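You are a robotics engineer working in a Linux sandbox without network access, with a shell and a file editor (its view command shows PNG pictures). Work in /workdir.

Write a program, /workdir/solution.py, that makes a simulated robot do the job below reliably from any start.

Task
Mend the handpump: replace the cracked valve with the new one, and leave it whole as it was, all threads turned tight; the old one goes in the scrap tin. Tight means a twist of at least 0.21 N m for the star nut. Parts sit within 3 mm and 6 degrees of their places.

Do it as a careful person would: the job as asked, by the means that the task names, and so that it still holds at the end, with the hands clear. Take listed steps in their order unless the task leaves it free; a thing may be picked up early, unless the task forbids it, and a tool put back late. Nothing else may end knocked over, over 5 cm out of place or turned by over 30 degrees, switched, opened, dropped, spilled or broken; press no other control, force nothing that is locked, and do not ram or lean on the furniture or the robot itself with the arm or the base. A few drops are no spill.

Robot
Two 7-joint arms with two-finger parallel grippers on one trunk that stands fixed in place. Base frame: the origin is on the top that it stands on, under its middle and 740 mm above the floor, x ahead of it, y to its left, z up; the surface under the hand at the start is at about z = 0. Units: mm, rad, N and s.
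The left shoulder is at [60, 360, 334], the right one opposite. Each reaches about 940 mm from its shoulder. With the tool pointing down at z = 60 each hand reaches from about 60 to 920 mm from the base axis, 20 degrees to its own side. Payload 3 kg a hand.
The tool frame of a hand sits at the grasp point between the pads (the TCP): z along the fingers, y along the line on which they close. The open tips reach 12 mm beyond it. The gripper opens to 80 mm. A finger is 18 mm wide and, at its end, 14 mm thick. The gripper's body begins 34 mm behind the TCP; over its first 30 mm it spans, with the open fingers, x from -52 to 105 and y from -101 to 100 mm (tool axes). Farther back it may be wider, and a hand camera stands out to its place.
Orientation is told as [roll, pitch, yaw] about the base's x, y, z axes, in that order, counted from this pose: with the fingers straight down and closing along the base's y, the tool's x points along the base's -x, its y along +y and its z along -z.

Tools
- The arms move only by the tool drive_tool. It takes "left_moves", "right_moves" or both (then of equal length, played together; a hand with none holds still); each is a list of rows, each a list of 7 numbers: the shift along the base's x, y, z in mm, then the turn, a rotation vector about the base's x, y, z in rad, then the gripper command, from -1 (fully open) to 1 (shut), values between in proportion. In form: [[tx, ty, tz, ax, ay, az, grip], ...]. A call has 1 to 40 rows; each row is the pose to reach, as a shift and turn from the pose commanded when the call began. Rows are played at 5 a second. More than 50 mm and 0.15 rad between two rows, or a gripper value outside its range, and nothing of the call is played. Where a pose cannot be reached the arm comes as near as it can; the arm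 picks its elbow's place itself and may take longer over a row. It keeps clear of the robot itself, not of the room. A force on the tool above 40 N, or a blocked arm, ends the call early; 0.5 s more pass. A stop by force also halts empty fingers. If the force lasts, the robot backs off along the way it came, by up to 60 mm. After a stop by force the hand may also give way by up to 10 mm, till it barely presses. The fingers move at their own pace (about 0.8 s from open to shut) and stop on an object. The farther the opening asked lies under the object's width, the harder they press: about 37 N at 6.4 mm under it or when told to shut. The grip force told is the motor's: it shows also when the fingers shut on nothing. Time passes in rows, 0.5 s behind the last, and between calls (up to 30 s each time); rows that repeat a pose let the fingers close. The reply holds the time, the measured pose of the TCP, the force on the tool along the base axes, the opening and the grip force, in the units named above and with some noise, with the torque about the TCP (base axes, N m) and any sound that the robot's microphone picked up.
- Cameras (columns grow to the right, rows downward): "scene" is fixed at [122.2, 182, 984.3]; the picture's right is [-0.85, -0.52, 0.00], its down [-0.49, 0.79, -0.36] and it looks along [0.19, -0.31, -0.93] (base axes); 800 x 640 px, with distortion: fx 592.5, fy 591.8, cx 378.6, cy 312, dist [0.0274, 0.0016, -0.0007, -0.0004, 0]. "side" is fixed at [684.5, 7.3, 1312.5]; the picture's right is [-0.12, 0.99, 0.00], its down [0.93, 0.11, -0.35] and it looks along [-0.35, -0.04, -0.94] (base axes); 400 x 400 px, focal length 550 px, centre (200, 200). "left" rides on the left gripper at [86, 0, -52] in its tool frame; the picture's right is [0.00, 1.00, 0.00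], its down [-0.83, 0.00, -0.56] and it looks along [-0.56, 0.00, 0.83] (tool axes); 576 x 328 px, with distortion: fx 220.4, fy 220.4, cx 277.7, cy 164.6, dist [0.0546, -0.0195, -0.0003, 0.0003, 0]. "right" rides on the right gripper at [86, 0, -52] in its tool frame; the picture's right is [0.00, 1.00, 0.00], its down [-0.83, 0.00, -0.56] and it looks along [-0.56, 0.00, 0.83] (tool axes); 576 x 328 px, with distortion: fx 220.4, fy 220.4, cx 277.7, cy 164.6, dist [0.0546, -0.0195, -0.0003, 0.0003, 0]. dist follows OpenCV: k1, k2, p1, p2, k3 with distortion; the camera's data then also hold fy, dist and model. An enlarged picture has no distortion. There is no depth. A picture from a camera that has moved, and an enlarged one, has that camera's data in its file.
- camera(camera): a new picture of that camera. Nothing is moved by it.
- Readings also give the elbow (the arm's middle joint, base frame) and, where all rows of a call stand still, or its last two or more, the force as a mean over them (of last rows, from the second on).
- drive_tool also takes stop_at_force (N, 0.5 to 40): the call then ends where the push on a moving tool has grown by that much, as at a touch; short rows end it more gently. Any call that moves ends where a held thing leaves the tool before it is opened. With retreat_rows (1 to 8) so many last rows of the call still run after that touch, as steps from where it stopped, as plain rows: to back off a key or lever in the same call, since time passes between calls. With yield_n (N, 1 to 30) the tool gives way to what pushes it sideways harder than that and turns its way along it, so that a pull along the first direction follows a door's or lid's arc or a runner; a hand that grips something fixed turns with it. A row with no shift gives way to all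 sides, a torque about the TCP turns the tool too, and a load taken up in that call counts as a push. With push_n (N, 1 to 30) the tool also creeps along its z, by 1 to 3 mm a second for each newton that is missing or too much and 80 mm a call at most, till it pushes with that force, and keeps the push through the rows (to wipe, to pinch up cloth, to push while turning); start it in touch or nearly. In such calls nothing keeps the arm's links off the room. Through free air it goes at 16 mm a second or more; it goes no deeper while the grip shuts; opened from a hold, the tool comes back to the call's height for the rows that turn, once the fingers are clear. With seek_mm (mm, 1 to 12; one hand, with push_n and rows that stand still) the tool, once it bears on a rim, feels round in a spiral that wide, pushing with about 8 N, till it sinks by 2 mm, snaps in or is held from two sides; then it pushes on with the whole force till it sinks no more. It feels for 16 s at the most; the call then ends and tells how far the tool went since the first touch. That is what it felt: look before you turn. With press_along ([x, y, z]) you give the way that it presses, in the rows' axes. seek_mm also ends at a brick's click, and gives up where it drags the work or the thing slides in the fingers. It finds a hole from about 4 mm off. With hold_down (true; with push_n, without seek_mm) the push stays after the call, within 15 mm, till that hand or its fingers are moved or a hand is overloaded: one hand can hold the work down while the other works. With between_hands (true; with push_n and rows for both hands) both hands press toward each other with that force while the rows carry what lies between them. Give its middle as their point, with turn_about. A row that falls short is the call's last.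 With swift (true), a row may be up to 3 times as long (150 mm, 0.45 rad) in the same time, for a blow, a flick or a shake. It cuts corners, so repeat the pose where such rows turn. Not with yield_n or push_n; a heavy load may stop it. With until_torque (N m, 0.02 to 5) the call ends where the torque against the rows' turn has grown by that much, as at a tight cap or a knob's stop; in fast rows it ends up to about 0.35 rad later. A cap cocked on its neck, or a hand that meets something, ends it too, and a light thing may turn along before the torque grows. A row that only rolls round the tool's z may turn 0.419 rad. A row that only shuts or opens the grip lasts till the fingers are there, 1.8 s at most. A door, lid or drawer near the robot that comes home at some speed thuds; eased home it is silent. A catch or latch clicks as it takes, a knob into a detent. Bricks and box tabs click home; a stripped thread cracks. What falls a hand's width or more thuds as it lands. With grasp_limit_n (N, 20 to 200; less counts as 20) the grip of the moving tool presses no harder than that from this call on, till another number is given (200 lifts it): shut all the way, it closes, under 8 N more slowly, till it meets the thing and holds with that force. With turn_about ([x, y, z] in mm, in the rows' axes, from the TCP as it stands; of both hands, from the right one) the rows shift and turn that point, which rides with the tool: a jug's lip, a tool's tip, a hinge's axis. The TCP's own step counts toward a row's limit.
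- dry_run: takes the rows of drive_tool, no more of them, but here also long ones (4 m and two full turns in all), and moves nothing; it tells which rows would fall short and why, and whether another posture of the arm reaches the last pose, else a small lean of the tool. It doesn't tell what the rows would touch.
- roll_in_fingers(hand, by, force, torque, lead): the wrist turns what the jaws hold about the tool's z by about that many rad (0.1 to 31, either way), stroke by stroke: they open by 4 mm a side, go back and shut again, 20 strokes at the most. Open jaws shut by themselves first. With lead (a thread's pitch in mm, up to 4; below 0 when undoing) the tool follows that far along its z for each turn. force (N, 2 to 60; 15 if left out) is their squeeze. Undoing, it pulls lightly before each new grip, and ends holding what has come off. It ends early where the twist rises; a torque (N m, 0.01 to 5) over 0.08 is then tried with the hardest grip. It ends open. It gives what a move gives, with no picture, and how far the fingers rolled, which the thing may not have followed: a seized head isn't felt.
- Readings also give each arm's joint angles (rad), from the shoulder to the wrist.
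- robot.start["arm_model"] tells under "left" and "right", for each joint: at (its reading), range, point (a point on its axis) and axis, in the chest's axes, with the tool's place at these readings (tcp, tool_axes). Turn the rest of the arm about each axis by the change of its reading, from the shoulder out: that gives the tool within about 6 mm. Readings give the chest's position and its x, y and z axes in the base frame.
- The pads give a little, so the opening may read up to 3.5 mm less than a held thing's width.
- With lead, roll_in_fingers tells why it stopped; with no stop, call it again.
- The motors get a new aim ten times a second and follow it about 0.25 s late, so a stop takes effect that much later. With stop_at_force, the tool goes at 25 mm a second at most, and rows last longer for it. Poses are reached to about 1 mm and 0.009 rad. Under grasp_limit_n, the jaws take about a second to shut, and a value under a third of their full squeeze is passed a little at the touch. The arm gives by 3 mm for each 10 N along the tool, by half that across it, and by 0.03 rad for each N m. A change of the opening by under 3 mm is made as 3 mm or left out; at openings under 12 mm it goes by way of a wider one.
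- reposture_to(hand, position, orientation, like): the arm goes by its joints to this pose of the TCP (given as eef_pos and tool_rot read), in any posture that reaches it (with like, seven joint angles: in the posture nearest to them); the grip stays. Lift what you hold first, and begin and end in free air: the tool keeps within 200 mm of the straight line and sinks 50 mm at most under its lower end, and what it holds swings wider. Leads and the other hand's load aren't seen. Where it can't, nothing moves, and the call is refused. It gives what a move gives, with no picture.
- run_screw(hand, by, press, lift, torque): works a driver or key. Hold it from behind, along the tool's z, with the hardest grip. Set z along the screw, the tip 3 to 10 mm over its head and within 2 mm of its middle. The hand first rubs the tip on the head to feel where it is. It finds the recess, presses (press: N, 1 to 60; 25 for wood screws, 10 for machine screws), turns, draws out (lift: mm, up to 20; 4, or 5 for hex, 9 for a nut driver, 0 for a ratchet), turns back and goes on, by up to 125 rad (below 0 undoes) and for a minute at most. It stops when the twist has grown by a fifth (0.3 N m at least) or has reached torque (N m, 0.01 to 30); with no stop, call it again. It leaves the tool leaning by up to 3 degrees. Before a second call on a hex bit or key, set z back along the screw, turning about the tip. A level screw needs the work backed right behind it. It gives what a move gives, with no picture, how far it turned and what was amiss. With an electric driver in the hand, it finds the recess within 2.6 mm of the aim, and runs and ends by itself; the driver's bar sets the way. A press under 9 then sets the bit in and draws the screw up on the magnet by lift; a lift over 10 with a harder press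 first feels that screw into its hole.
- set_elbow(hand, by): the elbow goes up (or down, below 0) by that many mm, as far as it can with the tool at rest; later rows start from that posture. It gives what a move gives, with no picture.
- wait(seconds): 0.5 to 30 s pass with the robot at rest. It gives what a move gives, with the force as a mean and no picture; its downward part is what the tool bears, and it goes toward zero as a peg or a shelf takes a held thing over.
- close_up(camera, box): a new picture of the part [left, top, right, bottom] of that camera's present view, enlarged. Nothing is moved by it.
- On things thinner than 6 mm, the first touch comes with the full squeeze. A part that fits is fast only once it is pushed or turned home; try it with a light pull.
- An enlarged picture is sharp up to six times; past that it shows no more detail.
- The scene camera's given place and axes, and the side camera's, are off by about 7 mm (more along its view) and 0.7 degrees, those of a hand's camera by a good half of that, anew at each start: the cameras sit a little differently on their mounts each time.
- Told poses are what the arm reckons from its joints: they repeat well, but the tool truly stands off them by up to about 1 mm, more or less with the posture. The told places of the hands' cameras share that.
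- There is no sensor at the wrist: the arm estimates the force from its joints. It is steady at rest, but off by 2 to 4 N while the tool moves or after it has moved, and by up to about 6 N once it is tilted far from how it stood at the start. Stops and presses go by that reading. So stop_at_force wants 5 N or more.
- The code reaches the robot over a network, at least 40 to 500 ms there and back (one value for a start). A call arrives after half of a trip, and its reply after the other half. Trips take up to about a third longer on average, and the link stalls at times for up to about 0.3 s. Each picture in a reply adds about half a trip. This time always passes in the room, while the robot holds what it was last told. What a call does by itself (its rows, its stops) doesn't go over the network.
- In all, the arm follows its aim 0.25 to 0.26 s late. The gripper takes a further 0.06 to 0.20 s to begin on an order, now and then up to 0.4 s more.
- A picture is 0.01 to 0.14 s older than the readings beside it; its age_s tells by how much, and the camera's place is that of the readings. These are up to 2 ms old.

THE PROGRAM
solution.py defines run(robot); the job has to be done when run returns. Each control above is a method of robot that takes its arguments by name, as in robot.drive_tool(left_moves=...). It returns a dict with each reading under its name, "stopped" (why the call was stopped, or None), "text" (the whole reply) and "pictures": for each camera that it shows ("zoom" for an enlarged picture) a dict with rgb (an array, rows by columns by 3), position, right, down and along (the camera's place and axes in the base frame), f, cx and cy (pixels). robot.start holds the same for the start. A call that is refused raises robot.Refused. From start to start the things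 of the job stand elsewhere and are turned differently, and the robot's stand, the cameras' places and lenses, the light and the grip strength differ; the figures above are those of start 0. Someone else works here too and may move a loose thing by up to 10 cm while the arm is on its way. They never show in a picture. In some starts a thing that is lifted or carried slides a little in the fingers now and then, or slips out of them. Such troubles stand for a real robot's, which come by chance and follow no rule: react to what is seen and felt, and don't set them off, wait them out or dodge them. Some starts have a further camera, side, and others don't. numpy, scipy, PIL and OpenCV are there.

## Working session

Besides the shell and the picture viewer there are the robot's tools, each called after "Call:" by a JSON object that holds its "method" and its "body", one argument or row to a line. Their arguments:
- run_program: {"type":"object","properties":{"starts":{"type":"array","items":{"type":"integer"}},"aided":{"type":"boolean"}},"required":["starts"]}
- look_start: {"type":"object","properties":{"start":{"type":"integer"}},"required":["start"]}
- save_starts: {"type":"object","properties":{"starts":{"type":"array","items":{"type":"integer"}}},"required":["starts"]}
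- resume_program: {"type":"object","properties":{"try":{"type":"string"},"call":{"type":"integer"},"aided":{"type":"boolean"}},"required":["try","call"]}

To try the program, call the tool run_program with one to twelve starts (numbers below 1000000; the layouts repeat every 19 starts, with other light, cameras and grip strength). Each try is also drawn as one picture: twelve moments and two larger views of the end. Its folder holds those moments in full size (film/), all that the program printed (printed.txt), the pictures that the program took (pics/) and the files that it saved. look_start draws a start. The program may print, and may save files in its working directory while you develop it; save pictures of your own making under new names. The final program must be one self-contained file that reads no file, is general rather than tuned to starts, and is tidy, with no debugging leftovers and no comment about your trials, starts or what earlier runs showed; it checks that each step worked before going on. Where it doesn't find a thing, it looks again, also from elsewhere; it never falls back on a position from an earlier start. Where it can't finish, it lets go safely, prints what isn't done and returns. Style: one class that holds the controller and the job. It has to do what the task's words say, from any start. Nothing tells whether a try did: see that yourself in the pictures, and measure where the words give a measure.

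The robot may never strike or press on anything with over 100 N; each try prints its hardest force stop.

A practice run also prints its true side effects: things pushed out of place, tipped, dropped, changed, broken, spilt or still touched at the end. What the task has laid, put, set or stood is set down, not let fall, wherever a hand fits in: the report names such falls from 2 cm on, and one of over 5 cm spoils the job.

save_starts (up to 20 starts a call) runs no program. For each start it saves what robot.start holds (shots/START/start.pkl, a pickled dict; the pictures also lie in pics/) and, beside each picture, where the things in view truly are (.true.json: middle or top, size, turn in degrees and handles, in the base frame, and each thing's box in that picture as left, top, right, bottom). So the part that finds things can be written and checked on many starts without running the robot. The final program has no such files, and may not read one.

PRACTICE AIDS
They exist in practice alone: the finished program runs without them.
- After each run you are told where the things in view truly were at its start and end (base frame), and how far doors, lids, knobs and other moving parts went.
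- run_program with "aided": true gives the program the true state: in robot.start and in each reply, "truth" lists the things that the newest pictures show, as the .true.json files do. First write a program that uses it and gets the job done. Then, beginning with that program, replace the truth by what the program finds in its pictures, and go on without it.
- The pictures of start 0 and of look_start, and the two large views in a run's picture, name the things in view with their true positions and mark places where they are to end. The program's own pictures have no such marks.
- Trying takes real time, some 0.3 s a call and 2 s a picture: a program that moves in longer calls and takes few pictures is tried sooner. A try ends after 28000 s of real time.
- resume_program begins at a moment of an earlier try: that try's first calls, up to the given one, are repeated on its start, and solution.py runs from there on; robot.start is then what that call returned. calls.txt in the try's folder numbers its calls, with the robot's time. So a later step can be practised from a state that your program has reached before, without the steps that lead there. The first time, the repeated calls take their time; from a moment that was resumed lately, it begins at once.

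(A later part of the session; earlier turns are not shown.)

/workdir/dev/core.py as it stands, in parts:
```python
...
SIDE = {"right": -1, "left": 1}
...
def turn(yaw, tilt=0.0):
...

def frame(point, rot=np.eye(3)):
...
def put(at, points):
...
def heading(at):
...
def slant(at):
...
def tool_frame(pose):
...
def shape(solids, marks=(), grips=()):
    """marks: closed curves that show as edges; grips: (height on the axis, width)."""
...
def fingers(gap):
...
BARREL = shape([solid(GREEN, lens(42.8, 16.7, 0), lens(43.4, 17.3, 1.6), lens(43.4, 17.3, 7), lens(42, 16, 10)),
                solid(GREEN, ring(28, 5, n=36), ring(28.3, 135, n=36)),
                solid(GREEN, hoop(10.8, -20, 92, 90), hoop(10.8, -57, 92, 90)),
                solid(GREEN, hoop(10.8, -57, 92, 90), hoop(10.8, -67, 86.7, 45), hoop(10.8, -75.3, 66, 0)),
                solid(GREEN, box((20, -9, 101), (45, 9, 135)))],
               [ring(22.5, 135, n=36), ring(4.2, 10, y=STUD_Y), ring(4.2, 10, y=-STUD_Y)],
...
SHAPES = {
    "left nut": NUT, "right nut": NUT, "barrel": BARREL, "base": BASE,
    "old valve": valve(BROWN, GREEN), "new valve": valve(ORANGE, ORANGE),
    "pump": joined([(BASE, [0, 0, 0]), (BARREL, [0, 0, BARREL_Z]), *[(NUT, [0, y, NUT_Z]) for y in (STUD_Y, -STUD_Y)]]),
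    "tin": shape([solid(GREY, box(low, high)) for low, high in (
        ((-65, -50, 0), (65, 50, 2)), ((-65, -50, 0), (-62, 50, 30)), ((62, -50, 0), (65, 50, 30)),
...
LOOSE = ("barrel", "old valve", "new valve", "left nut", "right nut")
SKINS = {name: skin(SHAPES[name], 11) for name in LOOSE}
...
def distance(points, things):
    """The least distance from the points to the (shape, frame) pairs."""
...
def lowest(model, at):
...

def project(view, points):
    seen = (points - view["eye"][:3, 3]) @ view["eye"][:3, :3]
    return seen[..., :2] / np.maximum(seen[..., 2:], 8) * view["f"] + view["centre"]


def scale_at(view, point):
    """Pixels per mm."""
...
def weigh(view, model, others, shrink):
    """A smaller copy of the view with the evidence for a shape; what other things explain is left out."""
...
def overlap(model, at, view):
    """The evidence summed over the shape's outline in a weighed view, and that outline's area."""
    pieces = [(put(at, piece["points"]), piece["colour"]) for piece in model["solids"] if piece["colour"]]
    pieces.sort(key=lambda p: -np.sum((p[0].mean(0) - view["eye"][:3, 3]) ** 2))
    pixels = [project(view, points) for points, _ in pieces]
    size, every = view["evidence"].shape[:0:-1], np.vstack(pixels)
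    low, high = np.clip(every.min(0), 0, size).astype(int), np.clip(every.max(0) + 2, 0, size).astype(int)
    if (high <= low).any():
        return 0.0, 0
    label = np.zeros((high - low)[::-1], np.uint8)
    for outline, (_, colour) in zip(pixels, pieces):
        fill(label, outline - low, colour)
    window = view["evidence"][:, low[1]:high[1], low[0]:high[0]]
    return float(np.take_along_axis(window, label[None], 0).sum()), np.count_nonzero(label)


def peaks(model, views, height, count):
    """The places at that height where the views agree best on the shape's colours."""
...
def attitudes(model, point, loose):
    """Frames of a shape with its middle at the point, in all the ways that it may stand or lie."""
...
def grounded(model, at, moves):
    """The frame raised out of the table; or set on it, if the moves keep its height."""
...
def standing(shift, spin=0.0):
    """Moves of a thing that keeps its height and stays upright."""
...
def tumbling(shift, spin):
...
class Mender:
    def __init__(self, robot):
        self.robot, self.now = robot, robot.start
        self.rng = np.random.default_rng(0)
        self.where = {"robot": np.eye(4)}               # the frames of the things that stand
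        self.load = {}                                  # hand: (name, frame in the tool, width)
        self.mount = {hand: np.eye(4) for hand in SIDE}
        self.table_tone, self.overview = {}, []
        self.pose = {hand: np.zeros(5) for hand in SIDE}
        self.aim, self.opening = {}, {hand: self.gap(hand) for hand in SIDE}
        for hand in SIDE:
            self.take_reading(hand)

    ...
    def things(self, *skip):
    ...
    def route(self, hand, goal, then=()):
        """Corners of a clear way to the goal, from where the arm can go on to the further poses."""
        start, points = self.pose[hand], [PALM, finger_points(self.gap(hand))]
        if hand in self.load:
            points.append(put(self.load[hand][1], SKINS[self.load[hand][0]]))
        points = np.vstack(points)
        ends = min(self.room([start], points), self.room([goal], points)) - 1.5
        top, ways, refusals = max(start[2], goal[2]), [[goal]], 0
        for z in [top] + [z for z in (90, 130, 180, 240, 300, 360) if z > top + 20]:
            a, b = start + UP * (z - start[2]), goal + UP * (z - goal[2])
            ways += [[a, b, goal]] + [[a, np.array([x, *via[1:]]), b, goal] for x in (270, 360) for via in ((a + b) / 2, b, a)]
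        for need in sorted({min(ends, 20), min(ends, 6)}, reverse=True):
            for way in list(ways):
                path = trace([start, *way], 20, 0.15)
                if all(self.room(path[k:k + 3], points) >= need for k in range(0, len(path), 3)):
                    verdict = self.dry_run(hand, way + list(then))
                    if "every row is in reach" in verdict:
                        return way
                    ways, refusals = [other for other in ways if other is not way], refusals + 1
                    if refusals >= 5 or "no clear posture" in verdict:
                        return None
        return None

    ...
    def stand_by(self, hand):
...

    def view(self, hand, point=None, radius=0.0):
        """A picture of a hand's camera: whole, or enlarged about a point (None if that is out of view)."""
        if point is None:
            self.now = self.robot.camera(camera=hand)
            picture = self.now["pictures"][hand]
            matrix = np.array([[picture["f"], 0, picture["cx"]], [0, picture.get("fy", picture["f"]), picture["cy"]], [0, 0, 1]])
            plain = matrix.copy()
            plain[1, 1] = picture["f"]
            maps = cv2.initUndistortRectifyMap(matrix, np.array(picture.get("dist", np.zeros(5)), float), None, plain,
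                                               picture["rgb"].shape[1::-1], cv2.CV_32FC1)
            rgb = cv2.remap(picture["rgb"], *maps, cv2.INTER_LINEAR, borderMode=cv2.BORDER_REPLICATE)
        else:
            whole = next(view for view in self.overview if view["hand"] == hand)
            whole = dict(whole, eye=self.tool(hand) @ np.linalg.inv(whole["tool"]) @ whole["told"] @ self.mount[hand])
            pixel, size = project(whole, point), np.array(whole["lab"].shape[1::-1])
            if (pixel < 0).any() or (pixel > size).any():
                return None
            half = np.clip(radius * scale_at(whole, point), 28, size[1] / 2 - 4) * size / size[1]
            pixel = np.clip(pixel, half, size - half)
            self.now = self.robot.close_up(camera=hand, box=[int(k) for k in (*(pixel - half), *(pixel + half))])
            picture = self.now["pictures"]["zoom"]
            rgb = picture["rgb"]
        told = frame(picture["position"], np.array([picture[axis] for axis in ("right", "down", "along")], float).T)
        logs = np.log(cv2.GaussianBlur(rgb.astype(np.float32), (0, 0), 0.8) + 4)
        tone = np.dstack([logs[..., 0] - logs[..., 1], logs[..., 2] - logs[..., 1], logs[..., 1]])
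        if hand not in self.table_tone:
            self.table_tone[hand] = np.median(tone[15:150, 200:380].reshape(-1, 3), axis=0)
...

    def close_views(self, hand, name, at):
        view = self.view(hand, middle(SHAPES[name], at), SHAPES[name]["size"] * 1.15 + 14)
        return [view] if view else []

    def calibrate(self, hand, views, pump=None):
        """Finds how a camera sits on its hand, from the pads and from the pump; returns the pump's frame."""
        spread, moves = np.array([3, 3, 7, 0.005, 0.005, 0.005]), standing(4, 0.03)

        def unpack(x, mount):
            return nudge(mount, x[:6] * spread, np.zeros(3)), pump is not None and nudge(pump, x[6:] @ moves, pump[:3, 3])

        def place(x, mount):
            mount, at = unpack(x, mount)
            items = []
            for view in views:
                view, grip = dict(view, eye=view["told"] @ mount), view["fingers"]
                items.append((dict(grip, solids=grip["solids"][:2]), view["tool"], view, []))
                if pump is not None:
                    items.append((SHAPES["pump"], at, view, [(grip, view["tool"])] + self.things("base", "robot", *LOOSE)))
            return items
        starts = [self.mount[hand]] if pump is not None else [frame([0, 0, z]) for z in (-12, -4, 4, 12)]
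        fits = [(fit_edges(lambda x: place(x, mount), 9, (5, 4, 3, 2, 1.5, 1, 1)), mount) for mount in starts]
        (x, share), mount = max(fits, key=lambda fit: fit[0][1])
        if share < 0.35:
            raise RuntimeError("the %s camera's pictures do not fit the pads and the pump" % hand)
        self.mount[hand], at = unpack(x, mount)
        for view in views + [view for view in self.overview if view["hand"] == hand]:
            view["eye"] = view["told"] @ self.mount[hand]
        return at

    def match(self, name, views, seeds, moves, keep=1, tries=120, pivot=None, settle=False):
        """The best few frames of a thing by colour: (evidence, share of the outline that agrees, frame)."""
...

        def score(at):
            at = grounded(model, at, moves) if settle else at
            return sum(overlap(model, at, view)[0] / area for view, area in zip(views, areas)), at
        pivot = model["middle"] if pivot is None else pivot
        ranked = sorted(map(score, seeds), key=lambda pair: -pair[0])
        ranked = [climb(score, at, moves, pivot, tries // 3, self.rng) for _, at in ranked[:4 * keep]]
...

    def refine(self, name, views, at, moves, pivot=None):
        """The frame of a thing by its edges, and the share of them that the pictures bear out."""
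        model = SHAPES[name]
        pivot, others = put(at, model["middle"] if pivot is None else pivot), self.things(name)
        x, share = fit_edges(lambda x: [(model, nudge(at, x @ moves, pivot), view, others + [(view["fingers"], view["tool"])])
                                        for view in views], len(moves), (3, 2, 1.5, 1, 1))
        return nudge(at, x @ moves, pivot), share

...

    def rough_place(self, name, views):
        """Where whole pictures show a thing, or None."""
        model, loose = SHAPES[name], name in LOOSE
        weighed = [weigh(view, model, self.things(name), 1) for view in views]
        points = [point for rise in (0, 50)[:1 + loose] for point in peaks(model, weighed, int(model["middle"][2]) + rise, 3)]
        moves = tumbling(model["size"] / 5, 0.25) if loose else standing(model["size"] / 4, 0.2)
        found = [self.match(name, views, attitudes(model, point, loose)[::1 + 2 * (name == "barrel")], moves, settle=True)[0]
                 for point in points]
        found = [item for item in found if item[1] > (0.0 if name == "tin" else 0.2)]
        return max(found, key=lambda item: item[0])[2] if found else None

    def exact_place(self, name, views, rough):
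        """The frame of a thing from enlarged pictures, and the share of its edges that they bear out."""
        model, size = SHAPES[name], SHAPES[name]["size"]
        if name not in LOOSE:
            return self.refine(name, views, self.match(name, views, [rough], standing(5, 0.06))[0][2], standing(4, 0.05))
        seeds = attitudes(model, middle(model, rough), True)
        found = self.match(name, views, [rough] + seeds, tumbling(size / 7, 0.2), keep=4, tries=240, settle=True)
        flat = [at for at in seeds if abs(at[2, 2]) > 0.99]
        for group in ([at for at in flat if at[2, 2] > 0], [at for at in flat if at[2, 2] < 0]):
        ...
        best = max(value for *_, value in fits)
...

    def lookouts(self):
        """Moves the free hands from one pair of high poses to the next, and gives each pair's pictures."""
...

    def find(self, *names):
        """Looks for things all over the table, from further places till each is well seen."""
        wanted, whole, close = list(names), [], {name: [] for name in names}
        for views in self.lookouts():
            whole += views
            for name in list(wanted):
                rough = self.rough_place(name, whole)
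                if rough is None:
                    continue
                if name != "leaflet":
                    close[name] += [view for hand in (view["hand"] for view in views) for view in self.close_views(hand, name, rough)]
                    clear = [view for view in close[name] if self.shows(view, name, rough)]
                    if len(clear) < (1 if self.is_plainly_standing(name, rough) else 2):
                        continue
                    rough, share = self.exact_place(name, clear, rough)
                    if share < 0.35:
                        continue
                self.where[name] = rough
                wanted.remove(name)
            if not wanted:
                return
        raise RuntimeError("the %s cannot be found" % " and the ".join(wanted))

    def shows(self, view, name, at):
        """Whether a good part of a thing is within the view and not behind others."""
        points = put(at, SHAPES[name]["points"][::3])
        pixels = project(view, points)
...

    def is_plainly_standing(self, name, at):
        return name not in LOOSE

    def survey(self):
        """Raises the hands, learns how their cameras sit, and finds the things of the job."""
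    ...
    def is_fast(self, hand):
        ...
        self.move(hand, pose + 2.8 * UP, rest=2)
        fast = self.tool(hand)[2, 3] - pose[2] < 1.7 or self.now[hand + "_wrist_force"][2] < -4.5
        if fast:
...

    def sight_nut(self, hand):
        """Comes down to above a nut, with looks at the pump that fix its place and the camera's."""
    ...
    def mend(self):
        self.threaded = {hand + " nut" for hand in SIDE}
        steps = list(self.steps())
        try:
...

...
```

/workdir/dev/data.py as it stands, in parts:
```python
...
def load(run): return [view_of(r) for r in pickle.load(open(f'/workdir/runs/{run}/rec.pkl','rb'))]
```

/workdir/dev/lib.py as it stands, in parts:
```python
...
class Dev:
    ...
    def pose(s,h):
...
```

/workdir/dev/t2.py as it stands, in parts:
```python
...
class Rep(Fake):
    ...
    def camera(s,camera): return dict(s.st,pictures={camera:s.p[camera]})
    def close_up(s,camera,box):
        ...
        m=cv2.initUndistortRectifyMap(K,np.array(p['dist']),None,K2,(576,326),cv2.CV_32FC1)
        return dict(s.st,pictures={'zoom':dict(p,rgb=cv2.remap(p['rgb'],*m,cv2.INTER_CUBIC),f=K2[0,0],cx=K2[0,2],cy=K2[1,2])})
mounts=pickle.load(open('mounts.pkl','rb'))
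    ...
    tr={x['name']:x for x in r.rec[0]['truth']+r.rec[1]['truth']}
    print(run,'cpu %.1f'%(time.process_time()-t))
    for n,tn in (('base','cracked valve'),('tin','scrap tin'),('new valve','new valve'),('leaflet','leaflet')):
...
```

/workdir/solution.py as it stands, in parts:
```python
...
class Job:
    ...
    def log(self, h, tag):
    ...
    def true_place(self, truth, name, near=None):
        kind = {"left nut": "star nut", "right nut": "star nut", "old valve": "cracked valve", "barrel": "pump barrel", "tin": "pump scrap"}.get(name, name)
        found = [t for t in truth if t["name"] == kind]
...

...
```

View /tmp/a.png

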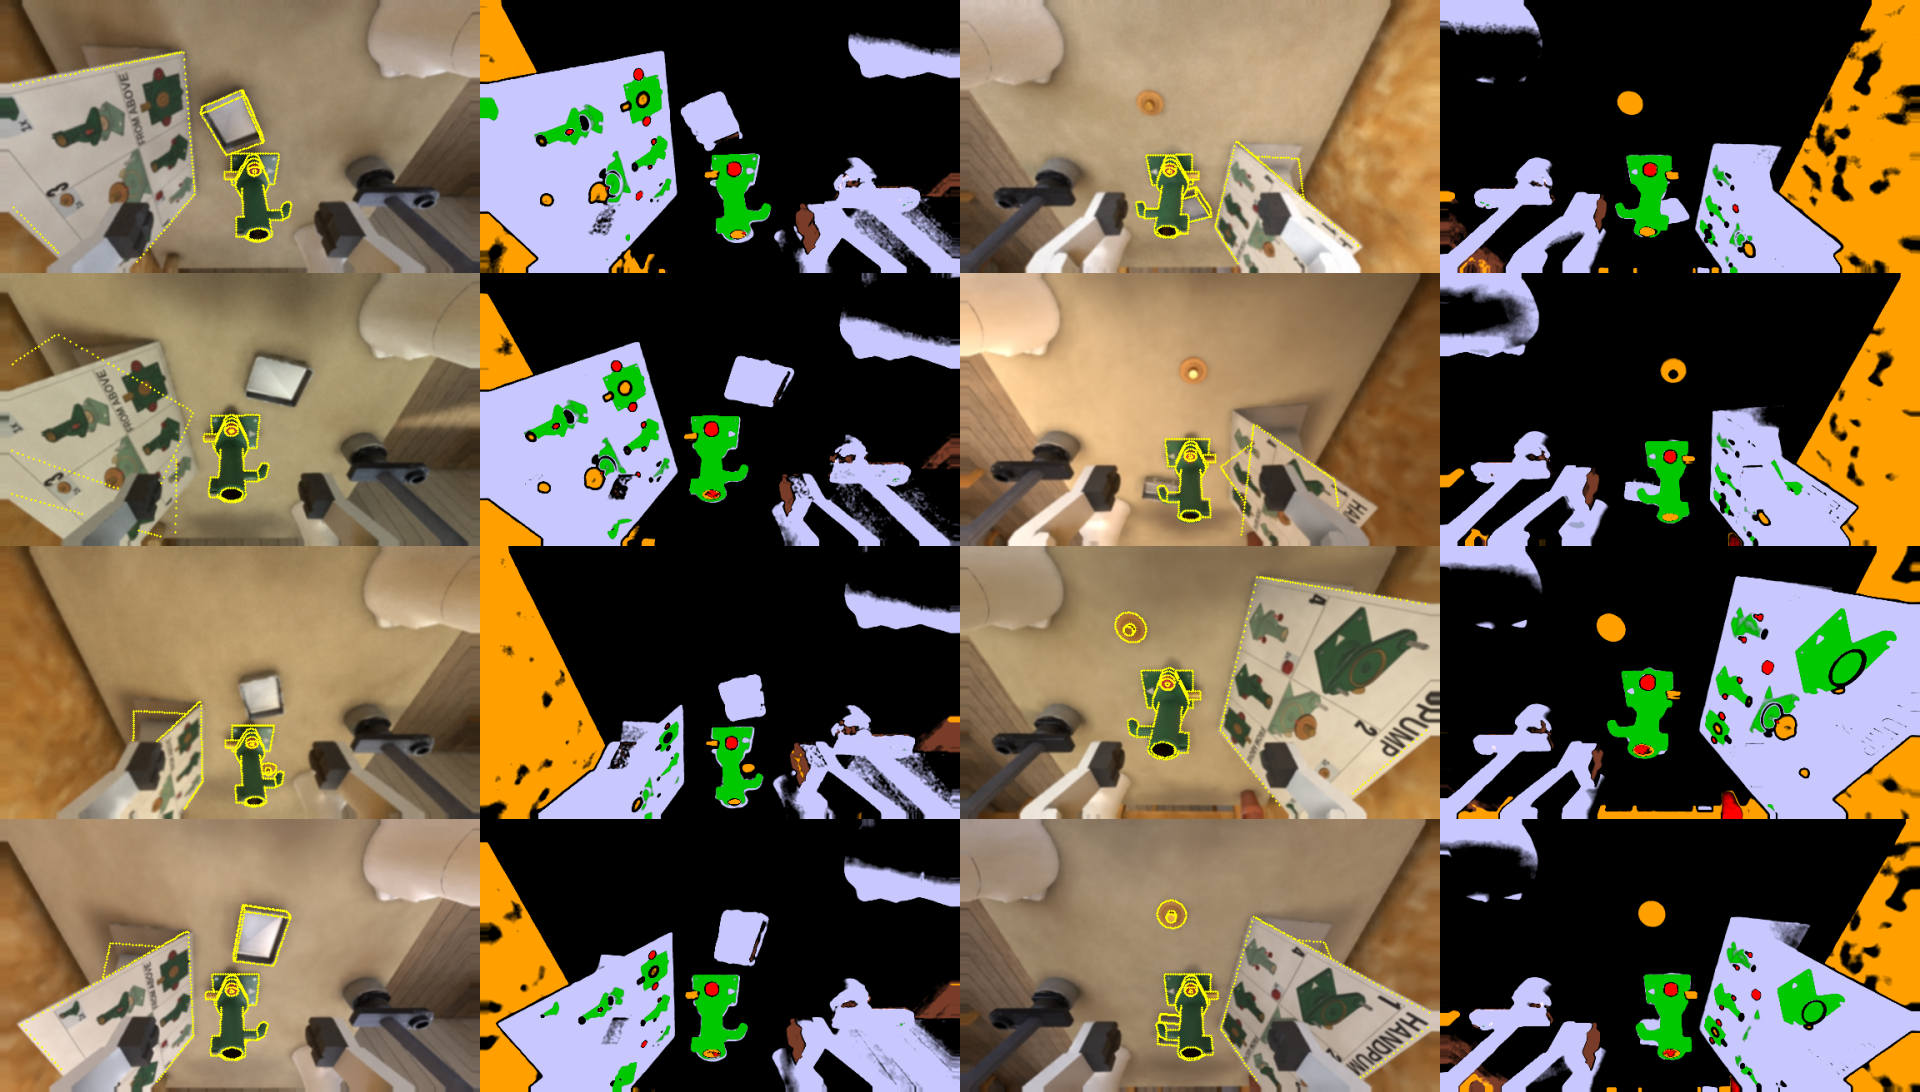

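```bash
cd /workdir/dev && cat > t3.py <<'E'
import sys; sys.argv=sys.argv[:1]
exec(open('t2.py').read().split('mounts=')[0])
r=Rep('013_start100'); m=Mender(r)
try: m.survey()
except RuntimeError as e: print(e)
name='new valve'; model=SHAPES[name]; views=m.overview
weighed = [weigh(view, model, m.things(name), 1) for view in views]
for rise in (0,50):
  for p in peaks(model, weighed, int(model["middle"][2]) + rise, 3):
    t=time.time(); v,a,at=m.match(name, views, attitudes(model, p, True), tumbling(model["size"] / 5, 0.25), settle=True)[0]
    print(p,round(v,2),round(a,2),at[:3,3].round(0),np.degrees(slant(at)).round(),round(time.time()-t,2))
r=Rep('013_start103'); m=Mender(r)
try: m.survey()
except RuntimeError as e: print(e)
name='tin'; model=SHAPES[name]; views=m.overview
weighed = [weigh(view, model, m.things(name), 1) for view in views]
for p in peaks(model, weighed, int(model["middle"][2]), 3):
    t=time.time(); v,a,at=m.match(name, views, attitudes(model, p, False), standing(model["size"] / 4, 0.2), settle=True)[0]
    print(p,round(v,2),round(a,2),at[:3,3].round(0),np.degrees(slant(at)).round(),round(time.time()-t,2))
print([t for t in r.rec[0]['truth'] if t['name']=='scrap tin'])
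E
python t3.py
```

```text
the new valve cannot be found
[285 220  10] 1.8 0.69 [286. 222.  19.] 37.0 0.11
[655 520  10] 1.36 0.63 [658. 520.  40.] 91.0 0.1
[ 280 -335   10] -0.08 0.18 [ 286. -306.   32.] 93.0 0.11
[295 245  60] 2.1 0.65 [295. 237.  53.] 77.0 0.12
[ 290 -245   60] 0.15 0.3 [ 293. -235.   49.] 94.0 0.13
[595 560  60] 0.42 0.94 [598. 561.  68.] 167.0 0.12
the tin cannot be found
[300 -85  15] 1.72 0.8 [301. -79.   0.] 0.0 0.18
[-25   0  15] -1.58 -0.18 [-6. -2.  0.] 0.0 0.18
[295 110  15] 0.3 0.27 [298.   6.   0.] 0.0 0.18
[{'name': 'scrap tin', 'centre': [302.0, -85.0, 15.0], 'size': [130.0, 100.0, 30.0], 'yaw': -75.0, 'tilt': 0, 'foot_top_z': [0.0, 30.0]}]
```

```bash
cd /workdir/dev && python - <<'E'
s=open('core.py').read()
def rep(a,b,n=1):
    global s
    assert s.count(a)>=1,a
    s=s.replace(a,b)
rep('''    """The evidence summed over the shape's outline in a weighed view, and that outline's area."""''',
'''    """The evidence inside a shape's outline less that just outside it, and the outline's area."""''')
rep('''    low, high = np.clip(every.min(0), 0, size).astype(int), np.clip(every.max(0) + 2, 0, size).astype(int)''',
'''    low, high = np.clip(every.min(0) - 5, 0, size).astype(int), np.clip(every.max(0) + 7, 0, size).astype(int)''')
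rep('''    return float(np.take_along_axis(window, label[None], 0).sum()), np.count_nonzero(label)''',
'''    border = (cv2.dilate(label, np.ones((11, 11))) > 0) & (cv2.dilate(label, np.ones((5, 5))) == 0)
    spill = window[model["solids"][0]["colour"]][border].clip(0).sum()
    return float(np.take_along_axis(window, label[None], 0).sum() - 2 * spill), np.count_nonzero(label)''')
rep('''        def score(at):
            at = grounded(model, at, moves) if settle else at
            return sum(overlap(model, at, view)[0] / area for view, area in zip(views, areas)), at
''','''        def score(at):
            at = grounded(model, at, moves) if settle else at
            value = sum(overlap(model, at, view)[0] / area for view, area in zip(views, areas))
            return value - (self.misfit(name, at) / 15 if settle and name in LOOSE else 0), at
''')
rep('''    def refine(self, name''','''    def misfit(self, name, at):
        """How far a part that stood so would float in the air or lie within other things."""
        apart = distance(put(at, SKINS[name][::2]), self.things(name))
        return max(0, -apart - 2, min(apart - 3, lowest(SHAPES[name], at) - 1))

    def refine(self, name''')
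a=s.index('    def rough_place('); b=s.index('    def exact_place(')
s=s[:a]+'''    def rough_places(self, name, views):
        """The frames in which whole pictures may show a thing, the likeliest first."""
        model, loose = SHAPES[name], name in LOOSE
        moves = tumbling(model["size"] / 5, 0.25) if loose else standing(model["size"] / 4, 0.2)
        if name == "leaflet":
            groups = [[frame([x, y, 0], turn(yaw)) for x in range(300, 650, 50) for y in range(-400, 401, 50)] for yaw in (-0.5, 0, 0.5)]
        else:
            weighed = [weigh(view, model, self.things(name), 1) for view in views]
            groups = [attitudes(model, point, loose) for rise in (0, 50)[:1 + loose]
                      for point in peaks(model, weighed, int(model["middle"][2]) + rise, 4)]
        found = [self.match(name, views, seeds, moves, settle=True)[0] for seeds in groups]
        return [at for _, agree, at in sorted(found, key=lambda item: -item[0]) if agree > 0.2]

'''+s[b:]
a=s.index('    def find('); b=s.index('    def shows(')
s=s[:a]+'''    def find(self, *names):
        """Looks for things all over the table, from further places till each is well seen."""
        wanted, whole, close = list(names), [], {name: [] for name in names}
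        for views in self.lookouts():
            whole += views
            wanted = [name for name in wanted if not any(self.inspect(name, rough, [view["hand"] for view in views], close[name])
                                                         for rough in self.rough_places(name, whole)[:2])]
            if not wanted:
                return
        raise RuntimeError("the %s cannot be found" % " and the ".join(wanted))

    def inspect(self, name, rough, hands, close):
        """Adds enlarged pictures of a rough place to the close ones; notes the thing if they bear it out."""
        at = rough
        if name != "leaflet":
            close += [view for hand in hands for view in self.close_views(hand, name, rough)]
            clear = [view for view in close if self.shows(view, name, rough)]
            if not clear:
                return False
            at, share = self.exact_place(name, clear, rough)
            if share < 0.35 or len(clear) < 2 and (slant(at) > 0 or at[2, 3] > 0):
                return False
        self.where[name] = at
        return True

'''+s[b:]
rep('''    def is_plainly_standing(self, name, at):
        return name not in LOOSE

''','')
rep('''        self.table_tone, self.overview = {}, []
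''','''        self.table_tone, self.overview = {}, []
        self.threaded = {hand + " nut" for hand in SIDE}
        self.refusals = {}
''')
rep('''        self.threaded = {hand + " nut" for hand in SIDE}
        steps = list''','''        steps = list''')
open('core.py','w').write(s)
E
python t2.py 013_start10{0,1,2,3,4,5,6,7,8,9} 013_start11{0,1} 2>&1 | grep -v mount
```

```text
ERR the tin cannot be found
013_start100 cpu 13.6
   base [-1.5 -2.1] z 0.0 yaw 1.0 -90.0 slant 0.0
   new valve [-2.6 -1.7] z -0.0 yaw 11.9 -25.0 slant 0.0
   leaflet [3.8 2.1] z 0.0 yaw -3.5 -93.0 slant 0.0
ERR the tin cannot be found
013_start101 cpu 29.4
   base [-0.9 -0.4] z 0.0 yaw 0.1 -90.0 slant 0.0
   new valve [-0.5  1.1] z 0.0 yaw -84.9 12.0 slant 0.0
   leaflet [8.3 5.5] z 0.0 yaw 7.6 -80.0 slant 0.0
013_start102 cpu 13.2
   base [0.9 2.7] z 0.0 yaw 0.1 -90.0 slant 0.0
   tin [-0. -1.] z 0.0 yaw -13.3 167.0 slant 0.0
   new valve [-1.6 -1.4] z -0.0 yaw 11.6 63.0 slant 0.0
   leaflet [8.1 4.6] z 0.0 yaw 4.1 -85.0 slant 0.0
ERR the tin cannot be found
013_start103 cpu 13.9
   base [ 0.  -1.4] z 0.0 yaw 0.1 -90.0 slant 0.0
   new valve [0.8 0.9] z 3.4 yaw -157.7 166.0 slant 0.0
   leaflet [ 7.1 -2.6] z 0.0 yaw -4.7 -95.0 slant 0.0
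013_start104 cpu 7.5
   base [1.6 1.7] z 0.0 yaw 0.6 -90.0 slant 0.0
   tin [0.8 1. ] z 0.0 yaw 81.6 -99.0 slant 0.0
   new valve [1.3 6.2] z 11.3 yaw -170.9 161.0 slant 176.9
   leaflet [6.6 3.8] z 0.0 yaw -7.9 -96.0 slant 0.0
013_start105 cpu 7.9
   base [-0.2  6. ] z 0.0 yaw 0.4 -90.0 slant 0.0
   tin [-5.7  6. ] z 0.0 yaw 52.7 -127.0 slant 0.0
   new valve [0.9 7.9] z 11.0 yaw -176.2 -139.0 slant 175.8
   leaflet [2.9 2.4] z 0.0 yaw -3.8 -92.0 slant 0.0
ERR the tin cannot be found
013_start106 cpu 14.8
   base [1.  1.3] z 0.0 yaw -0.2 -90.0 slant 0.0
   new valve [0.6 0.6] z -0.0 yaw 3.0 -10.0 slant 0.0
   leaflet [9.3 0.7] z 0.0 yaw -5.6 -95.0 slant 0.0
ERR the new valve cannot be found
013_start107 cpu 30.3
   base [ 0.5 -0.7] z 0.0 yaw 0.9 -90.0 slant 0.0
   tin [ 1.2 -2.1] z 0.0 yaw -88.2 -89.0 slant 0.0
   leaflet [6.7 7. ] z 0.0 yaw 12.4 -77.0 slant 0.0
ERR the tin cannot be found
013_start108 cpu 28.2
Traceback (most recent call last):
  File "/workdir/dev/t2.py", line 26, in <module>
    print('  ',n,(c[:2]-tr[tn]['centre'][:2]).round(1),'z',at[2,3].round(1),'yaw',np.degrees(heading(at)).round(1),tr[tn]['yaw'],'slant',np.degrees(slant(at)).round(1))
                        ~~^^^^
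KeyError: 'cracked valve'
```

```bash
cd /workdir/dev && python - <<'E'
s=open('core.py').read()
def rep(a,b,n=1):
    global s
    assert s.count(a)>=1,a
    s=s.replace(a,b)
a=s.index('    def view(self'); b=s.index('    def close_views(')
s=s[:a]+'''    def view(self, hand, point=None, radius=0.0):
        """A picture of a hand's camera: whole, or enlarged about a point (None if that is out of view)."""
        if point is None:
            self.now = self.robot.camera(camera=hand)
        else:
            whole = next(view for view in self.overview if view["hand"] == hand)
            whole = dict(whole, eye=self.tool(hand) @ np.linalg.inv(whole["tool"]) @ whole["told"] @ self.mount[hand])
            pixel, size = project(whole, point), np.array(whole["lab"].shape[1::-1])
            if (pixel < 0).any() or (pixel > size).any():
                return None
            half = np.clip(radius * scale_at(whole, point), 28, size[1] / 2 - 4) * size / size[1]
            pixel = np.clip(pixel, half, size - half)
            self.now = self.robot.close_up(camera=hand, box=[int(k) for k in (*(pixel - half), *(pixel + half))])
        view = read_picture(self.now["pictures"][hand if point is None else "zoom"])
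        table = self.table_tone.setdefault(hand, np.median(view["tone"][15:150, 200:380].reshape(-1, 3), axis=0))
        return dict(view, hand=hand, eye=view["told"] @ self.mount[hand], tone=view["tone"] - table,
                    tool=self.tool(hand), fingers=fingers(self.gap(hand)))

'''+s[b:]
rep('''def project(view, points):''','''def read_picture(picture):
    """A picture without its distortion, as Lab colours and as tone (log R/G, log B/G, log G)."""
    f, centre, rgb = picture["f"], np.array([picture["cx"], picture["cy"]]), picture["rgb"]
    if np.any(picture.get("dist", 0)):
        given, plain = (np.array([[f, 0, centre[0]], [0, fy, centre[1]], [0, 0, 1]]) for fy in (picture["fy"], f))
        maps = cv2.initUndistortRectifyMap(given, np.array(picture["dist"], float), None, plain, rgb.shape[1::-1], cv2.CV_32FC1)
        rgb = cv2.remap(rgb, *maps, cv2.INTER_LINEAR, borderMode=cv2.BORDER_REPLICATE)
    rgb = rgb.astype(np.float32)
    red, green, blue = np.log(cv2.GaussianBlur(rgb, (0, 0), 0.8) + 4).transpose(2, 0, 1)
    return {"told": frame(picture["position"], np.array([picture[axis] for axis in ("right", "down", "along")], float).T),
            "f": f, "centre": centre, "tone": np.dstack([red - green, blue - green, green]),
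            "lab": cv2.GaussianBlur(cv2.cvtColor(rgb / 255, cv2.COLOR_RGB2Lab), (0, 0), 0.8)}


def project(view, points):''')
open('core.py','w').write(s)
E
cat > tail.py <<'E'


# ================================================================ practice only
import pickle, time, traceback, copy
TRUE = {"barrel": "pump barrel", "old valve": "cracked valve", "new valve": "new valve", "left nut": "star nut",
        "right nut": "star nut", "tin": "scrap tin", "pump": "pump barrel", "base": "pump barrel", "leaflet": "leaflet"}


def brief(at):
    return "%s h%.1f s%.1f" % (at[:3, 3].round(1).tolist(), np.degrees(heading(at)), np.degrees(slant(at)))


class Spy:
    def __init__(self, robot):
        self.r, self.start, self.Refused, self.t, self.cpu = robot, robot.start, robot.Refused, 0, time.process_time()
        self.n = 0

    def __getattr__(self, name):
        def call(**kw):
            cpu = time.process_time() - self.cpu
            if cpu > 2.5:
                print("   cpu %.1f" % cpu)
            out = getattr(self.r, name)(**kw)
            self.n += 1
            self.t, self.cpu = out.get("time", self.t), time.process_time()
            if name == "dry_run" and "every row is in reach" not in out["text"]:
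                print("   dry:", out["text"][:60], "...", out["text"][-90:].replace("\n", " "))
            if name != "dry_run" and (out.get("stopped") or "sound" in out["text"].lower() or "seek_mm" in kw):
                hand = "left" if "left_moves" in kw else "right"
                print("   #%d t%.0f %s stop: %s | F %s | %s" % (self.n, self.t, hand, out.get("stopped"), out.get(hand + "_wrist_force"),
                      [l for l in out["text"].split("\n") if "sound" in l.lower() or "seek" in l.lower() or "felt" in l.lower()]))
            return out
        return call


class Dev(Mender):
    def __init__(self, robot):
        self.pics, self.cases = [], []
        super().__init__(Spy(robot))

    def say(self, *text):
        print("#%d t%.0f" % (self.robot.n, self.robot.t), *text)

    def view(self, hand, point=None, radius=0.0):
        view = super().view(hand, point, radius)
        if view:
            view["id"] = len(self.pics)
            self.pics.append(dict(hand=hand, pic=self.now["pictures"][hand if point is None else "zoom"], tool=view["tool"],
                                  gap=self.gap(hand), truth=self.now.get("truth", []), call=self.robot.n))
        return view

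    def case(self, kind, views, **more):
        self.cases.append(copy.deepcopy(dict(kind=kind, views=[v["id"] for v in views], where=self.where, load=self.load,
                                             mount=self.mount, pose=self.pose, call=self.robot.n, **more)))
        return self.cases[-1]

    def error(self, name, at):
        seen = [t for p in self.pics[-3:] for t in p["truth"] if t["name"] == TRUE[name]]
        if not seen or name == "leaflet":
            return ""
        model = SHAPES["barrel" if name in ("pump", "base") else name]
        centre = put(at, model["middle"] * [0, 0, 1] + ([-20.5, 0, 0] if model is BARREL else 0) + np.array([0, 0, 54 * (name in ("pump", "base"))]))
        seen = [t for t in self.pics[-1]["truth"] if t["name"] == TRUE[name]] or seen
        t = min(seen, key=lambda t: np.linalg.norm(centre - t["centre"]))
        return "err %s true yaw %s tilt %s" % ((centre - t["centre"]).round(1).tolist(), t.get("yaw"), t.get("tilt"))

    def calibrate(self, hand, views, pump=None):
        case = self.case("calibrate", views, hand=hand, pump=pump)
        at = case["out"] = super().calibrate(hand, views, pump)
        self.say("calibrate", hand, self.mount[hand][:3, 3].round(1), np.degrees(cv2.Rodrigues(self.mount[hand][:3, :3])[0].ravel()).round(2),
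                 *([brief(at), self.error("pump", at)] if pump is not None else []))
        return at

    def rough_places(self, name, views):
        case = self.case("rough", views, name=name)
        found = case["out"] = super().rough_places(name, views)
        self.say("rough", name, [brief(at) for at in found[:2]])
        return found

    def exact_place(self, name, views, rough):
        case = self.case("exact", views, name=name, rough=rough)
        at, share = case["out"] = super().exact_place(name, views, rough)
        self.say("exact", name, len(views), brief(at), "share %.2f" % share, self.error(name, at))
        return at, share

    def refine(self, *args, **kw):
        at, self.share = super().refine(*args, **kw)
        return at, self.share

    def confirm(self, name, views):
        case = self.case("confirm", views, name=name)
        self.share = -1
        ok = super().confirm(name, views)
        case["out"] = ok, self.where[name]
        self.say("confirm", name, ok, brief(self.where[name]), "share %.2f" % self.share, self.error(name, self.where[name]))
        return ok

    def check_load(self, hand, *args, **kw):
        case, n, before = self.case("load", [], hand=hand, args=args), len(self.pics), self.load[hand][1]
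        out = super().check_load(hand, *args, **kw)
        case["views"], case["out"] = list(range(n, len(self.pics))), self.load[hand][1]
        name, held, _ = self.load[hand]
        tool = tool_frame(self.pose[hand])
        self.say("load", name, brief(tool @ held), "moved", ((tool @ held)[:3, 3] - (tool @ before)[:3, 3]).round(1), "share %.2f" % self.share, self.error(name, tool @ held))
        return out

    def travel(self, hand, goal, way=None):
        self.say("travel", hand, goal[:3].round(), np.degrees(goal[3:]).round(), "via", [p[:3].round().tolist() for p in (way or [])[:-1]])
        return super().travel(hand, goal, way)

    def touch_down(self, hand, pose):
        high = super().touch_down(hand, pose)
        self.say("touch_down high %.1f" % high, self.now[hand + "_wrist_force"])
        return high

    def feel_in(self, hand, pose):
        high = super().feel_in(hand, pose)
        self.say("feel_in high %.1f" % high, (self.pose[hand] - pose)[:2].round(1), self.now["text"][:300])
        return high

    def is_fast(self, hand):
        fast = super().is_fast(hand)
        self.say("is_fast", fast, self.gap(hand))
        return fast

    def twist(self, hand):
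        value = super().twist(hand)
        print("%.2f" % value, end=" " if self.gap(hand) < 35 else " | ")
        return value

    def dump(self):
        pickle.dump(dict(pics=self.pics, cases=self.cases, table=self.table_tone, mount=self.mount), open("rec.pkl", "wb"))


def script(job):
    job.mend()

#SCRIPT

def run(robot):
    job = Dev(robot)
    try:
        script(job)
    except Exception:
        print("FAILED", traceback.format_exc())
    finally:
        job.say("end")
        job.dump()
        print("\n" * 3000)
E
cat > mk.sh <<'E'
#!/bin/bash
# mk.sh [script.py]: practice build
cd /workdir/dev && python - "$1" <<'P'
import sys
t=open('tail.py').read()
if sys.argv[1]: t=t.replace('#SCRIPT',open(sys.argv[1]).read())
open('/workdir/solution.py','w').write(open('core.py').read()+t)
P
python -m py_compile /workdir/solution.py && echo built
E
chmod +x mk.sh
cat > s_survey.py <<'E'
def script(job):
    job.survey()
    job.sight_nut("right")
    job.stand_by("right")
    job.sight_nut("left")
E
./mk.sh s_survey.py
cat > t4.py <<'E'
import sys; args=sys.argv[1:]; sys.argv=sys.argv[:1]
exec(open('t2.py').read().split('mounts=')[0])
sys.path.insert(0,'/workdir'); import solution,os
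os.chdir('/workdir/dev'); r=Rep('013_start102'); os.chdir('/tmp'); solution.run(r)
E
python t4.py | grep -v '^$'
```

```text
built
#3 t2 travel right [ 380. -300.  345.] [90.  0.] via []
#5 t5 travel left [380. 300. 345.] [-90.   0.] via []
#8 t8 calibrate right [ 1.8 -4.1 -3.2] [0.03 0.16 0.26]
#8 t8 calibrate left [ 1.6  0.8 -3.7] [-0.03  0.03  0.03]
#10 t8 rough pump ['[376.5, -50.0, 0.0] h-179.5 s0.0', '[378.3, -51.3, 0.0] h120.1 s0.0']
#12 t8 exact pump 2 [363.8, -52.1, 0.0] h-179.1 s0.0 share 0.10 err [26.3, -1.7, -0.5] true yaw -90.0 tilt 0
#14 t8 exact pump 4 [372.7, -50.6, 0.0] h124.1 s0.0 share 0.09 err [26.2, -17.6, -0.5] true yaw -90.0 tilt 0
#14 t8 rough leaflet ['[515.8, -84.2, 0.0] h4.1 s0.0', '[516.3, -83.5, 0.0] h3.4 s0.0']
#15 t8 travel right [ 330. -210.  345.] [40.  0.] via []
#17 t10 travel left [330. 210. 345.] [-40.   0.] via []
#20 t12 rough pump ['[375.5, -48.6, 0.0] h102.6 s0.0']
#22 t12 exact pump 6 [371.1, -51.7, 0.0] h122.6 s0.0 share 0.09 err [24.2, -18.9, -0.5] true yaw -90.0 tilt 0
#23 t12 travel right [ 420. -400.  345.] [20.  0.] via []
#25 t14 travel left [420. 400. 345.] [-20.   0.] via []
#28 t16 rough pump ['[377.3, -50.1, 0.0] h-0.5 s0.0', '[374.8, -50.0, 0.0] h123.3 s0.0']
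   cpu 4.0
#30 t16 exact pump 6 [373.4, -19.5, 0.0] h1.3 s0.0 share 0.14 err [-5.1, 30.0, -0.5] true yaw -90.0 tilt 0
#32 t16 exact pump 6 [366.3, -35.5, 0.0] h135.4 s0.0 share 0.11 err [22.9, 0.1, -0.5] true yaw -90.0 tilt 0
#33 t16 travel right [ 420. -230.  345.] [130.   0.] via []
#35 t20 travel left [420. 230. 345.] [-130.    0.] via []
#38 t24 rough pump ['[375.4, -55.2, 0.0] h-70.3 s0.0', '[375.9, -45.8, 0.0] h79.4 s0.0']
   cpu 5.5
#40 t24 exact pump 8 [366.8, -42.4, 0.0] h-55.6 s0.0 share 0.11 err [-2.8, 24.5, -0.5] true yaw -90.0 tilt 0
#42 t24 exact pump 10 [381.0, -24.0, 0.0] h54.4 s0.0 share 0.09 err [11.1, 9.3, -0.5] true yaw -90.0 tilt 0
FAILED Traceback (most recent call last):
  File "/workdir/solution.py", line 1368, in run
    script(job)
    ~~~~~~^^^^^
  File "/workdir/solution.py", line 1359, in script
    job.survey()
    ~~~~~~~~~~^^
  File "/workdir/solution.py", line 770, in survey
    self.find("pump", "leaflet")
    ~~~~~~~~~^^^^^^^^^^^^^^^^^^^
  File "/workdir/solution.py", line 740, in find
    raise RuntimeError("the %s cannot be found" % " and the ".join(wanted))
RuntimeError: the pump cannot be found
#42 t24 end
```

```bash
cd /workdir/dev && python - <<'E'
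s=open('core.py').read()
def rep(a,b,n=1):
    global s
    assert s.count(a)>=1,a
    s=s.replace(a,b)
rep('''found = [self.match(name, views, seeds, moves, settle=True)[0] for seeds in groups]''','''found = [self.match(name, views, seeds, moves, keep=3 if name in ("pump", "barrel") else 1, settle=True)[0] for seeds in groups]''')
open('core.py','w').write(s)
E
./mk.sh s_survey.py; python t4.py | grep -v '^$' | head -30
```

```text
built
#3 t2 travel right [ 380. -300.  345.] [90.  0.] via []
#5 t5 travel left [380. 300. 345.] [-90.   0.] via []
#8 t8 calibrate right [ 1.8 -4.1 -3.2] [0.03 0.16 0.26]
#8 t8 calibrate left [ 1.6  0.8 -3.7] [-0.03  0.03  0.03]
#10 t8 rough pump ['[377.1, -51.8, 0.0] h0.7 s0.0', '[376.0, -48.5, 0.0] h5.7 s0.0']
   cpu 3.9
#12 t8 exact pump 2 [374.4, -53.3, 0.0] h0.6 s0.0 share 0.11 err [-4.1, -3.5, -0.5] true yaw -90.0 tilt 0
#14 t8 exact pump 4 [373.0, -25.0, 0.0] h-8.1 s0.0 share 0.11 err [-5.3, 27.9, -0.5] true yaw -90.0 tilt 0
#14 t8 rough leaflet ['[514.3, -85.7, 0.0] h3.6 s0.0', '[514.2, -82.6, 0.0] h2.8 s0.0']
#15 t8 travel right [ 330. -210.  345.] [40.  0.] via []
#17 t10 travel left [330. 210. 345.] [-40.   0.] via []
#20 t12 rough pump ['[377.6, -50.1, 0.0] h1.0 s0.0', '[377.6, -51.8, 0.0] h0.6 s0.0']
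   cpu 7.5
#22 t12 exact pump 6 [379.5, -29.5, 0.0] h15.2 s0.0 share 0.11 err [1.7, 15.1, -0.5] true yaw -90.0 tilt 0
#24 t12 exact pump 8 [375.0, -62.0, 0.0] h-11.2 s0.0 share 0.11 err [-3.1, -8.0, -0.5] true yaw -90.0 tilt 0
#25 t12 travel right [ 420. -400.  345.] [20.  0.] via []
#27 t14 travel left [420. 400. 345.] [-20.   0.] via []
#30 t16 rough pump ['[377.1, -50.1, 0.0] h-0.5 s0.0', '[375.4, -55.1, 0.0] h-84.2 s0.0']
   cpu 11.0
#32 t16 exact pump 8 [374.8, -63.2, 0.0] h-3.9 s0.0 share 0.10 err [-3.7, -11.8, -0.5] true yaw -90.0 tilt 0
#34 t16 exact pump 8 [372.9, -34.1, 0.0] h-79.4 s0.0 share 0.09 err [11.1, 36.0, -0.5] true yaw -90.0 tilt 0
#35 t16 travel right [ 420. -230.  345.] [130.   0.] via []
#37 t20 travel left [420. 230. 345.] [-130.    0.] via []
#40 t24 rough pump ['[378.6, -50.7, 0.0] h-0.1 s0.0', '[376.7, -51.3, 0.0] h0.3 s0.0']
   cpu 14.3
#42 t24 exact pump 10 [374.6, -17.2, 0.0] h4.1 s0.0 share 0.12 err [-3.9, 31.3, -0.5] true yaw -90.0 tilt 0
#44 t24 exact pump 12 [378.5, -24.8, 0.0] h-0.7 s0.0 share 0.11 err [-0.0, 25.5, -0.5] true yaw -90.0 tilt 0
FAILED Traceback (most recent call last):
  File "/workdir/solution.py", line 1368, in run
    script(job)
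```

```bash
cd /workdir/dev && sed -i 's/dict(p,rgb=cv2.remap/dict(p,dist=0,rgb=cv2.remap/' t2.py && python t4.py | grep -v '^$' | head -30; python -c "
import pickle
rec=pickle.load(open('../runs/013_start100/rec.pkl','rb')); print({k:v for k,v in rec[5]['pic'].items() if k!='rgb'})"
```

```text
#3 t2 travel right [ 380. -300.  345.] [90.  0.] via []
#5 t5 travel left [380. 300. 345.] [-90.   0.] via []
#8 t8 calibrate right [ 1.8 -4.1 -3.2] [0.03 0.16 0.26]
#8 t8 calibrate left [ 1.6  0.8 -3.7] [-0.03  0.03  0.03]
#10 t8 rough pump ['[377.1, -51.8, 0.0] h0.7 s0.0', '[376.0, -48.5, 0.0] h5.7 s0.0']
   cpu 3.5
#12 t8 exact pump 2 [378.6, -47.4, 0.0] h0.3 s0.0 share 0.41 err [0.1, 2.5, -0.5] true yaw -90.0 tilt 0
#12 t8 rough leaflet ['[514.6, -84.0, 0.0] h3.7 s0.0', '[511.5, -84.9, 0.0] h4.0 s0.0']
#14 t8 rough tin ['[277.3, -210.8, 0.0] h-13.8 s0.0']
#16 t8 exact tin 2 [275.9, -215.0, 0.0] h-13.2 s0.0 share 0.38 err [-0.1, -1.0, 0.0] true yaw 167.0 tilt 0
#16 t8 rough new valve ['[385.8, 230.7, 15.9] h-143.3 s28.1', '[376.0, -442.7, 5.7] h-47.4 s8.6']
#18 t8 exact new valve 1 [385.4, 223.6, -0.0] h27.7 s0.0 share 0.75 err [-1.6, -1.4, -0.5] true yaw 63.0 tilt 0
#20 t9 travel right [ 380. -121.  241.] [68.  0.] via []
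#24 t12 calibrate right [ 2.2 -4.3 -3.1] [-0.11  0.03  0.42] [380.0, -46.1, 0.0] h-0.2 s0.0 err [1.5, 3.9, -0.5] true yaw -90.0 tilt 0
#25 t12 travel right [ 380. -121.  241.] [142.   0.] via []
#29 t16 calibrate right [ 2.8 -4.3 -3. ] [-0.12 -0.2   0.57] [381.6, -46.0, 0.0] h-0.4 s0.0 err [3.1, 4.1, -0.5] true yaw -90.0 tilt 0
#30 t16 travel right [ 380. -121.  126.] [114.  25.] via []
#34 t18 calibrate right [ 3.5 -4.2 -2.9] [-0.09 -0.43  0.8 ] [383.2, -46.4, 0.0] h-0.7 s0.0 err [4.7, 3.9, -0.5] true yaw -90.0 tilt 0
#35 t18 travel right [ 440. -500.  330.] [60.  0.] via []
#38 t22 travel left [385.  28. 241.] [-68.   0.] via []
#42 t26 calibrate left [ 2.   1.3 -3.9] [ 0.27 -0.12  0.21] [375.9, -50.9, 0.0] h-0.1 s0.0 err [-2.6, -0.8, -0.5] true yaw -90.0 tilt 0
#43 t26 travel left [385.  28. 241.] [-143.    0.] via []
#47 t29 calibrate left [ 2.9  1.4 -4. ] [ 0.31 -0.46  0.45] [373.0, -50.6, 0.0] h-0.4 s0.0 err [-5.5, -0.4, -0.5] true yaw -90.0 tilt 0
#48 t29 travel left [385.  28. 126.] [-114.   25.] via [[385.0, 28.0, 241.0], [385.0, 28.0, 241.0]]
#52 t32 calibrate left [ 3.   1.6 -4.2] [ 0.45 -0.46  0.57] [372.7, -49.0, 0.0] h-0.7 s0.0 err [-5.8, 1.3, -0.5] true yaw -90.0 tilt 0
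#52 t32 end
{'position': array([ 352.1, -162.3,  242.6]), 'right': array([-0.9667, -0.2556,  0.0025]), 'down': array([-0.182 ,  0.6951,  0.6955]), 'along': array([-0.1795,  0.6719, -0.7185]), 'f': 1012.2, 'cx': 295.8, 'cy': 427.7, 'age_s': 0.028}
```

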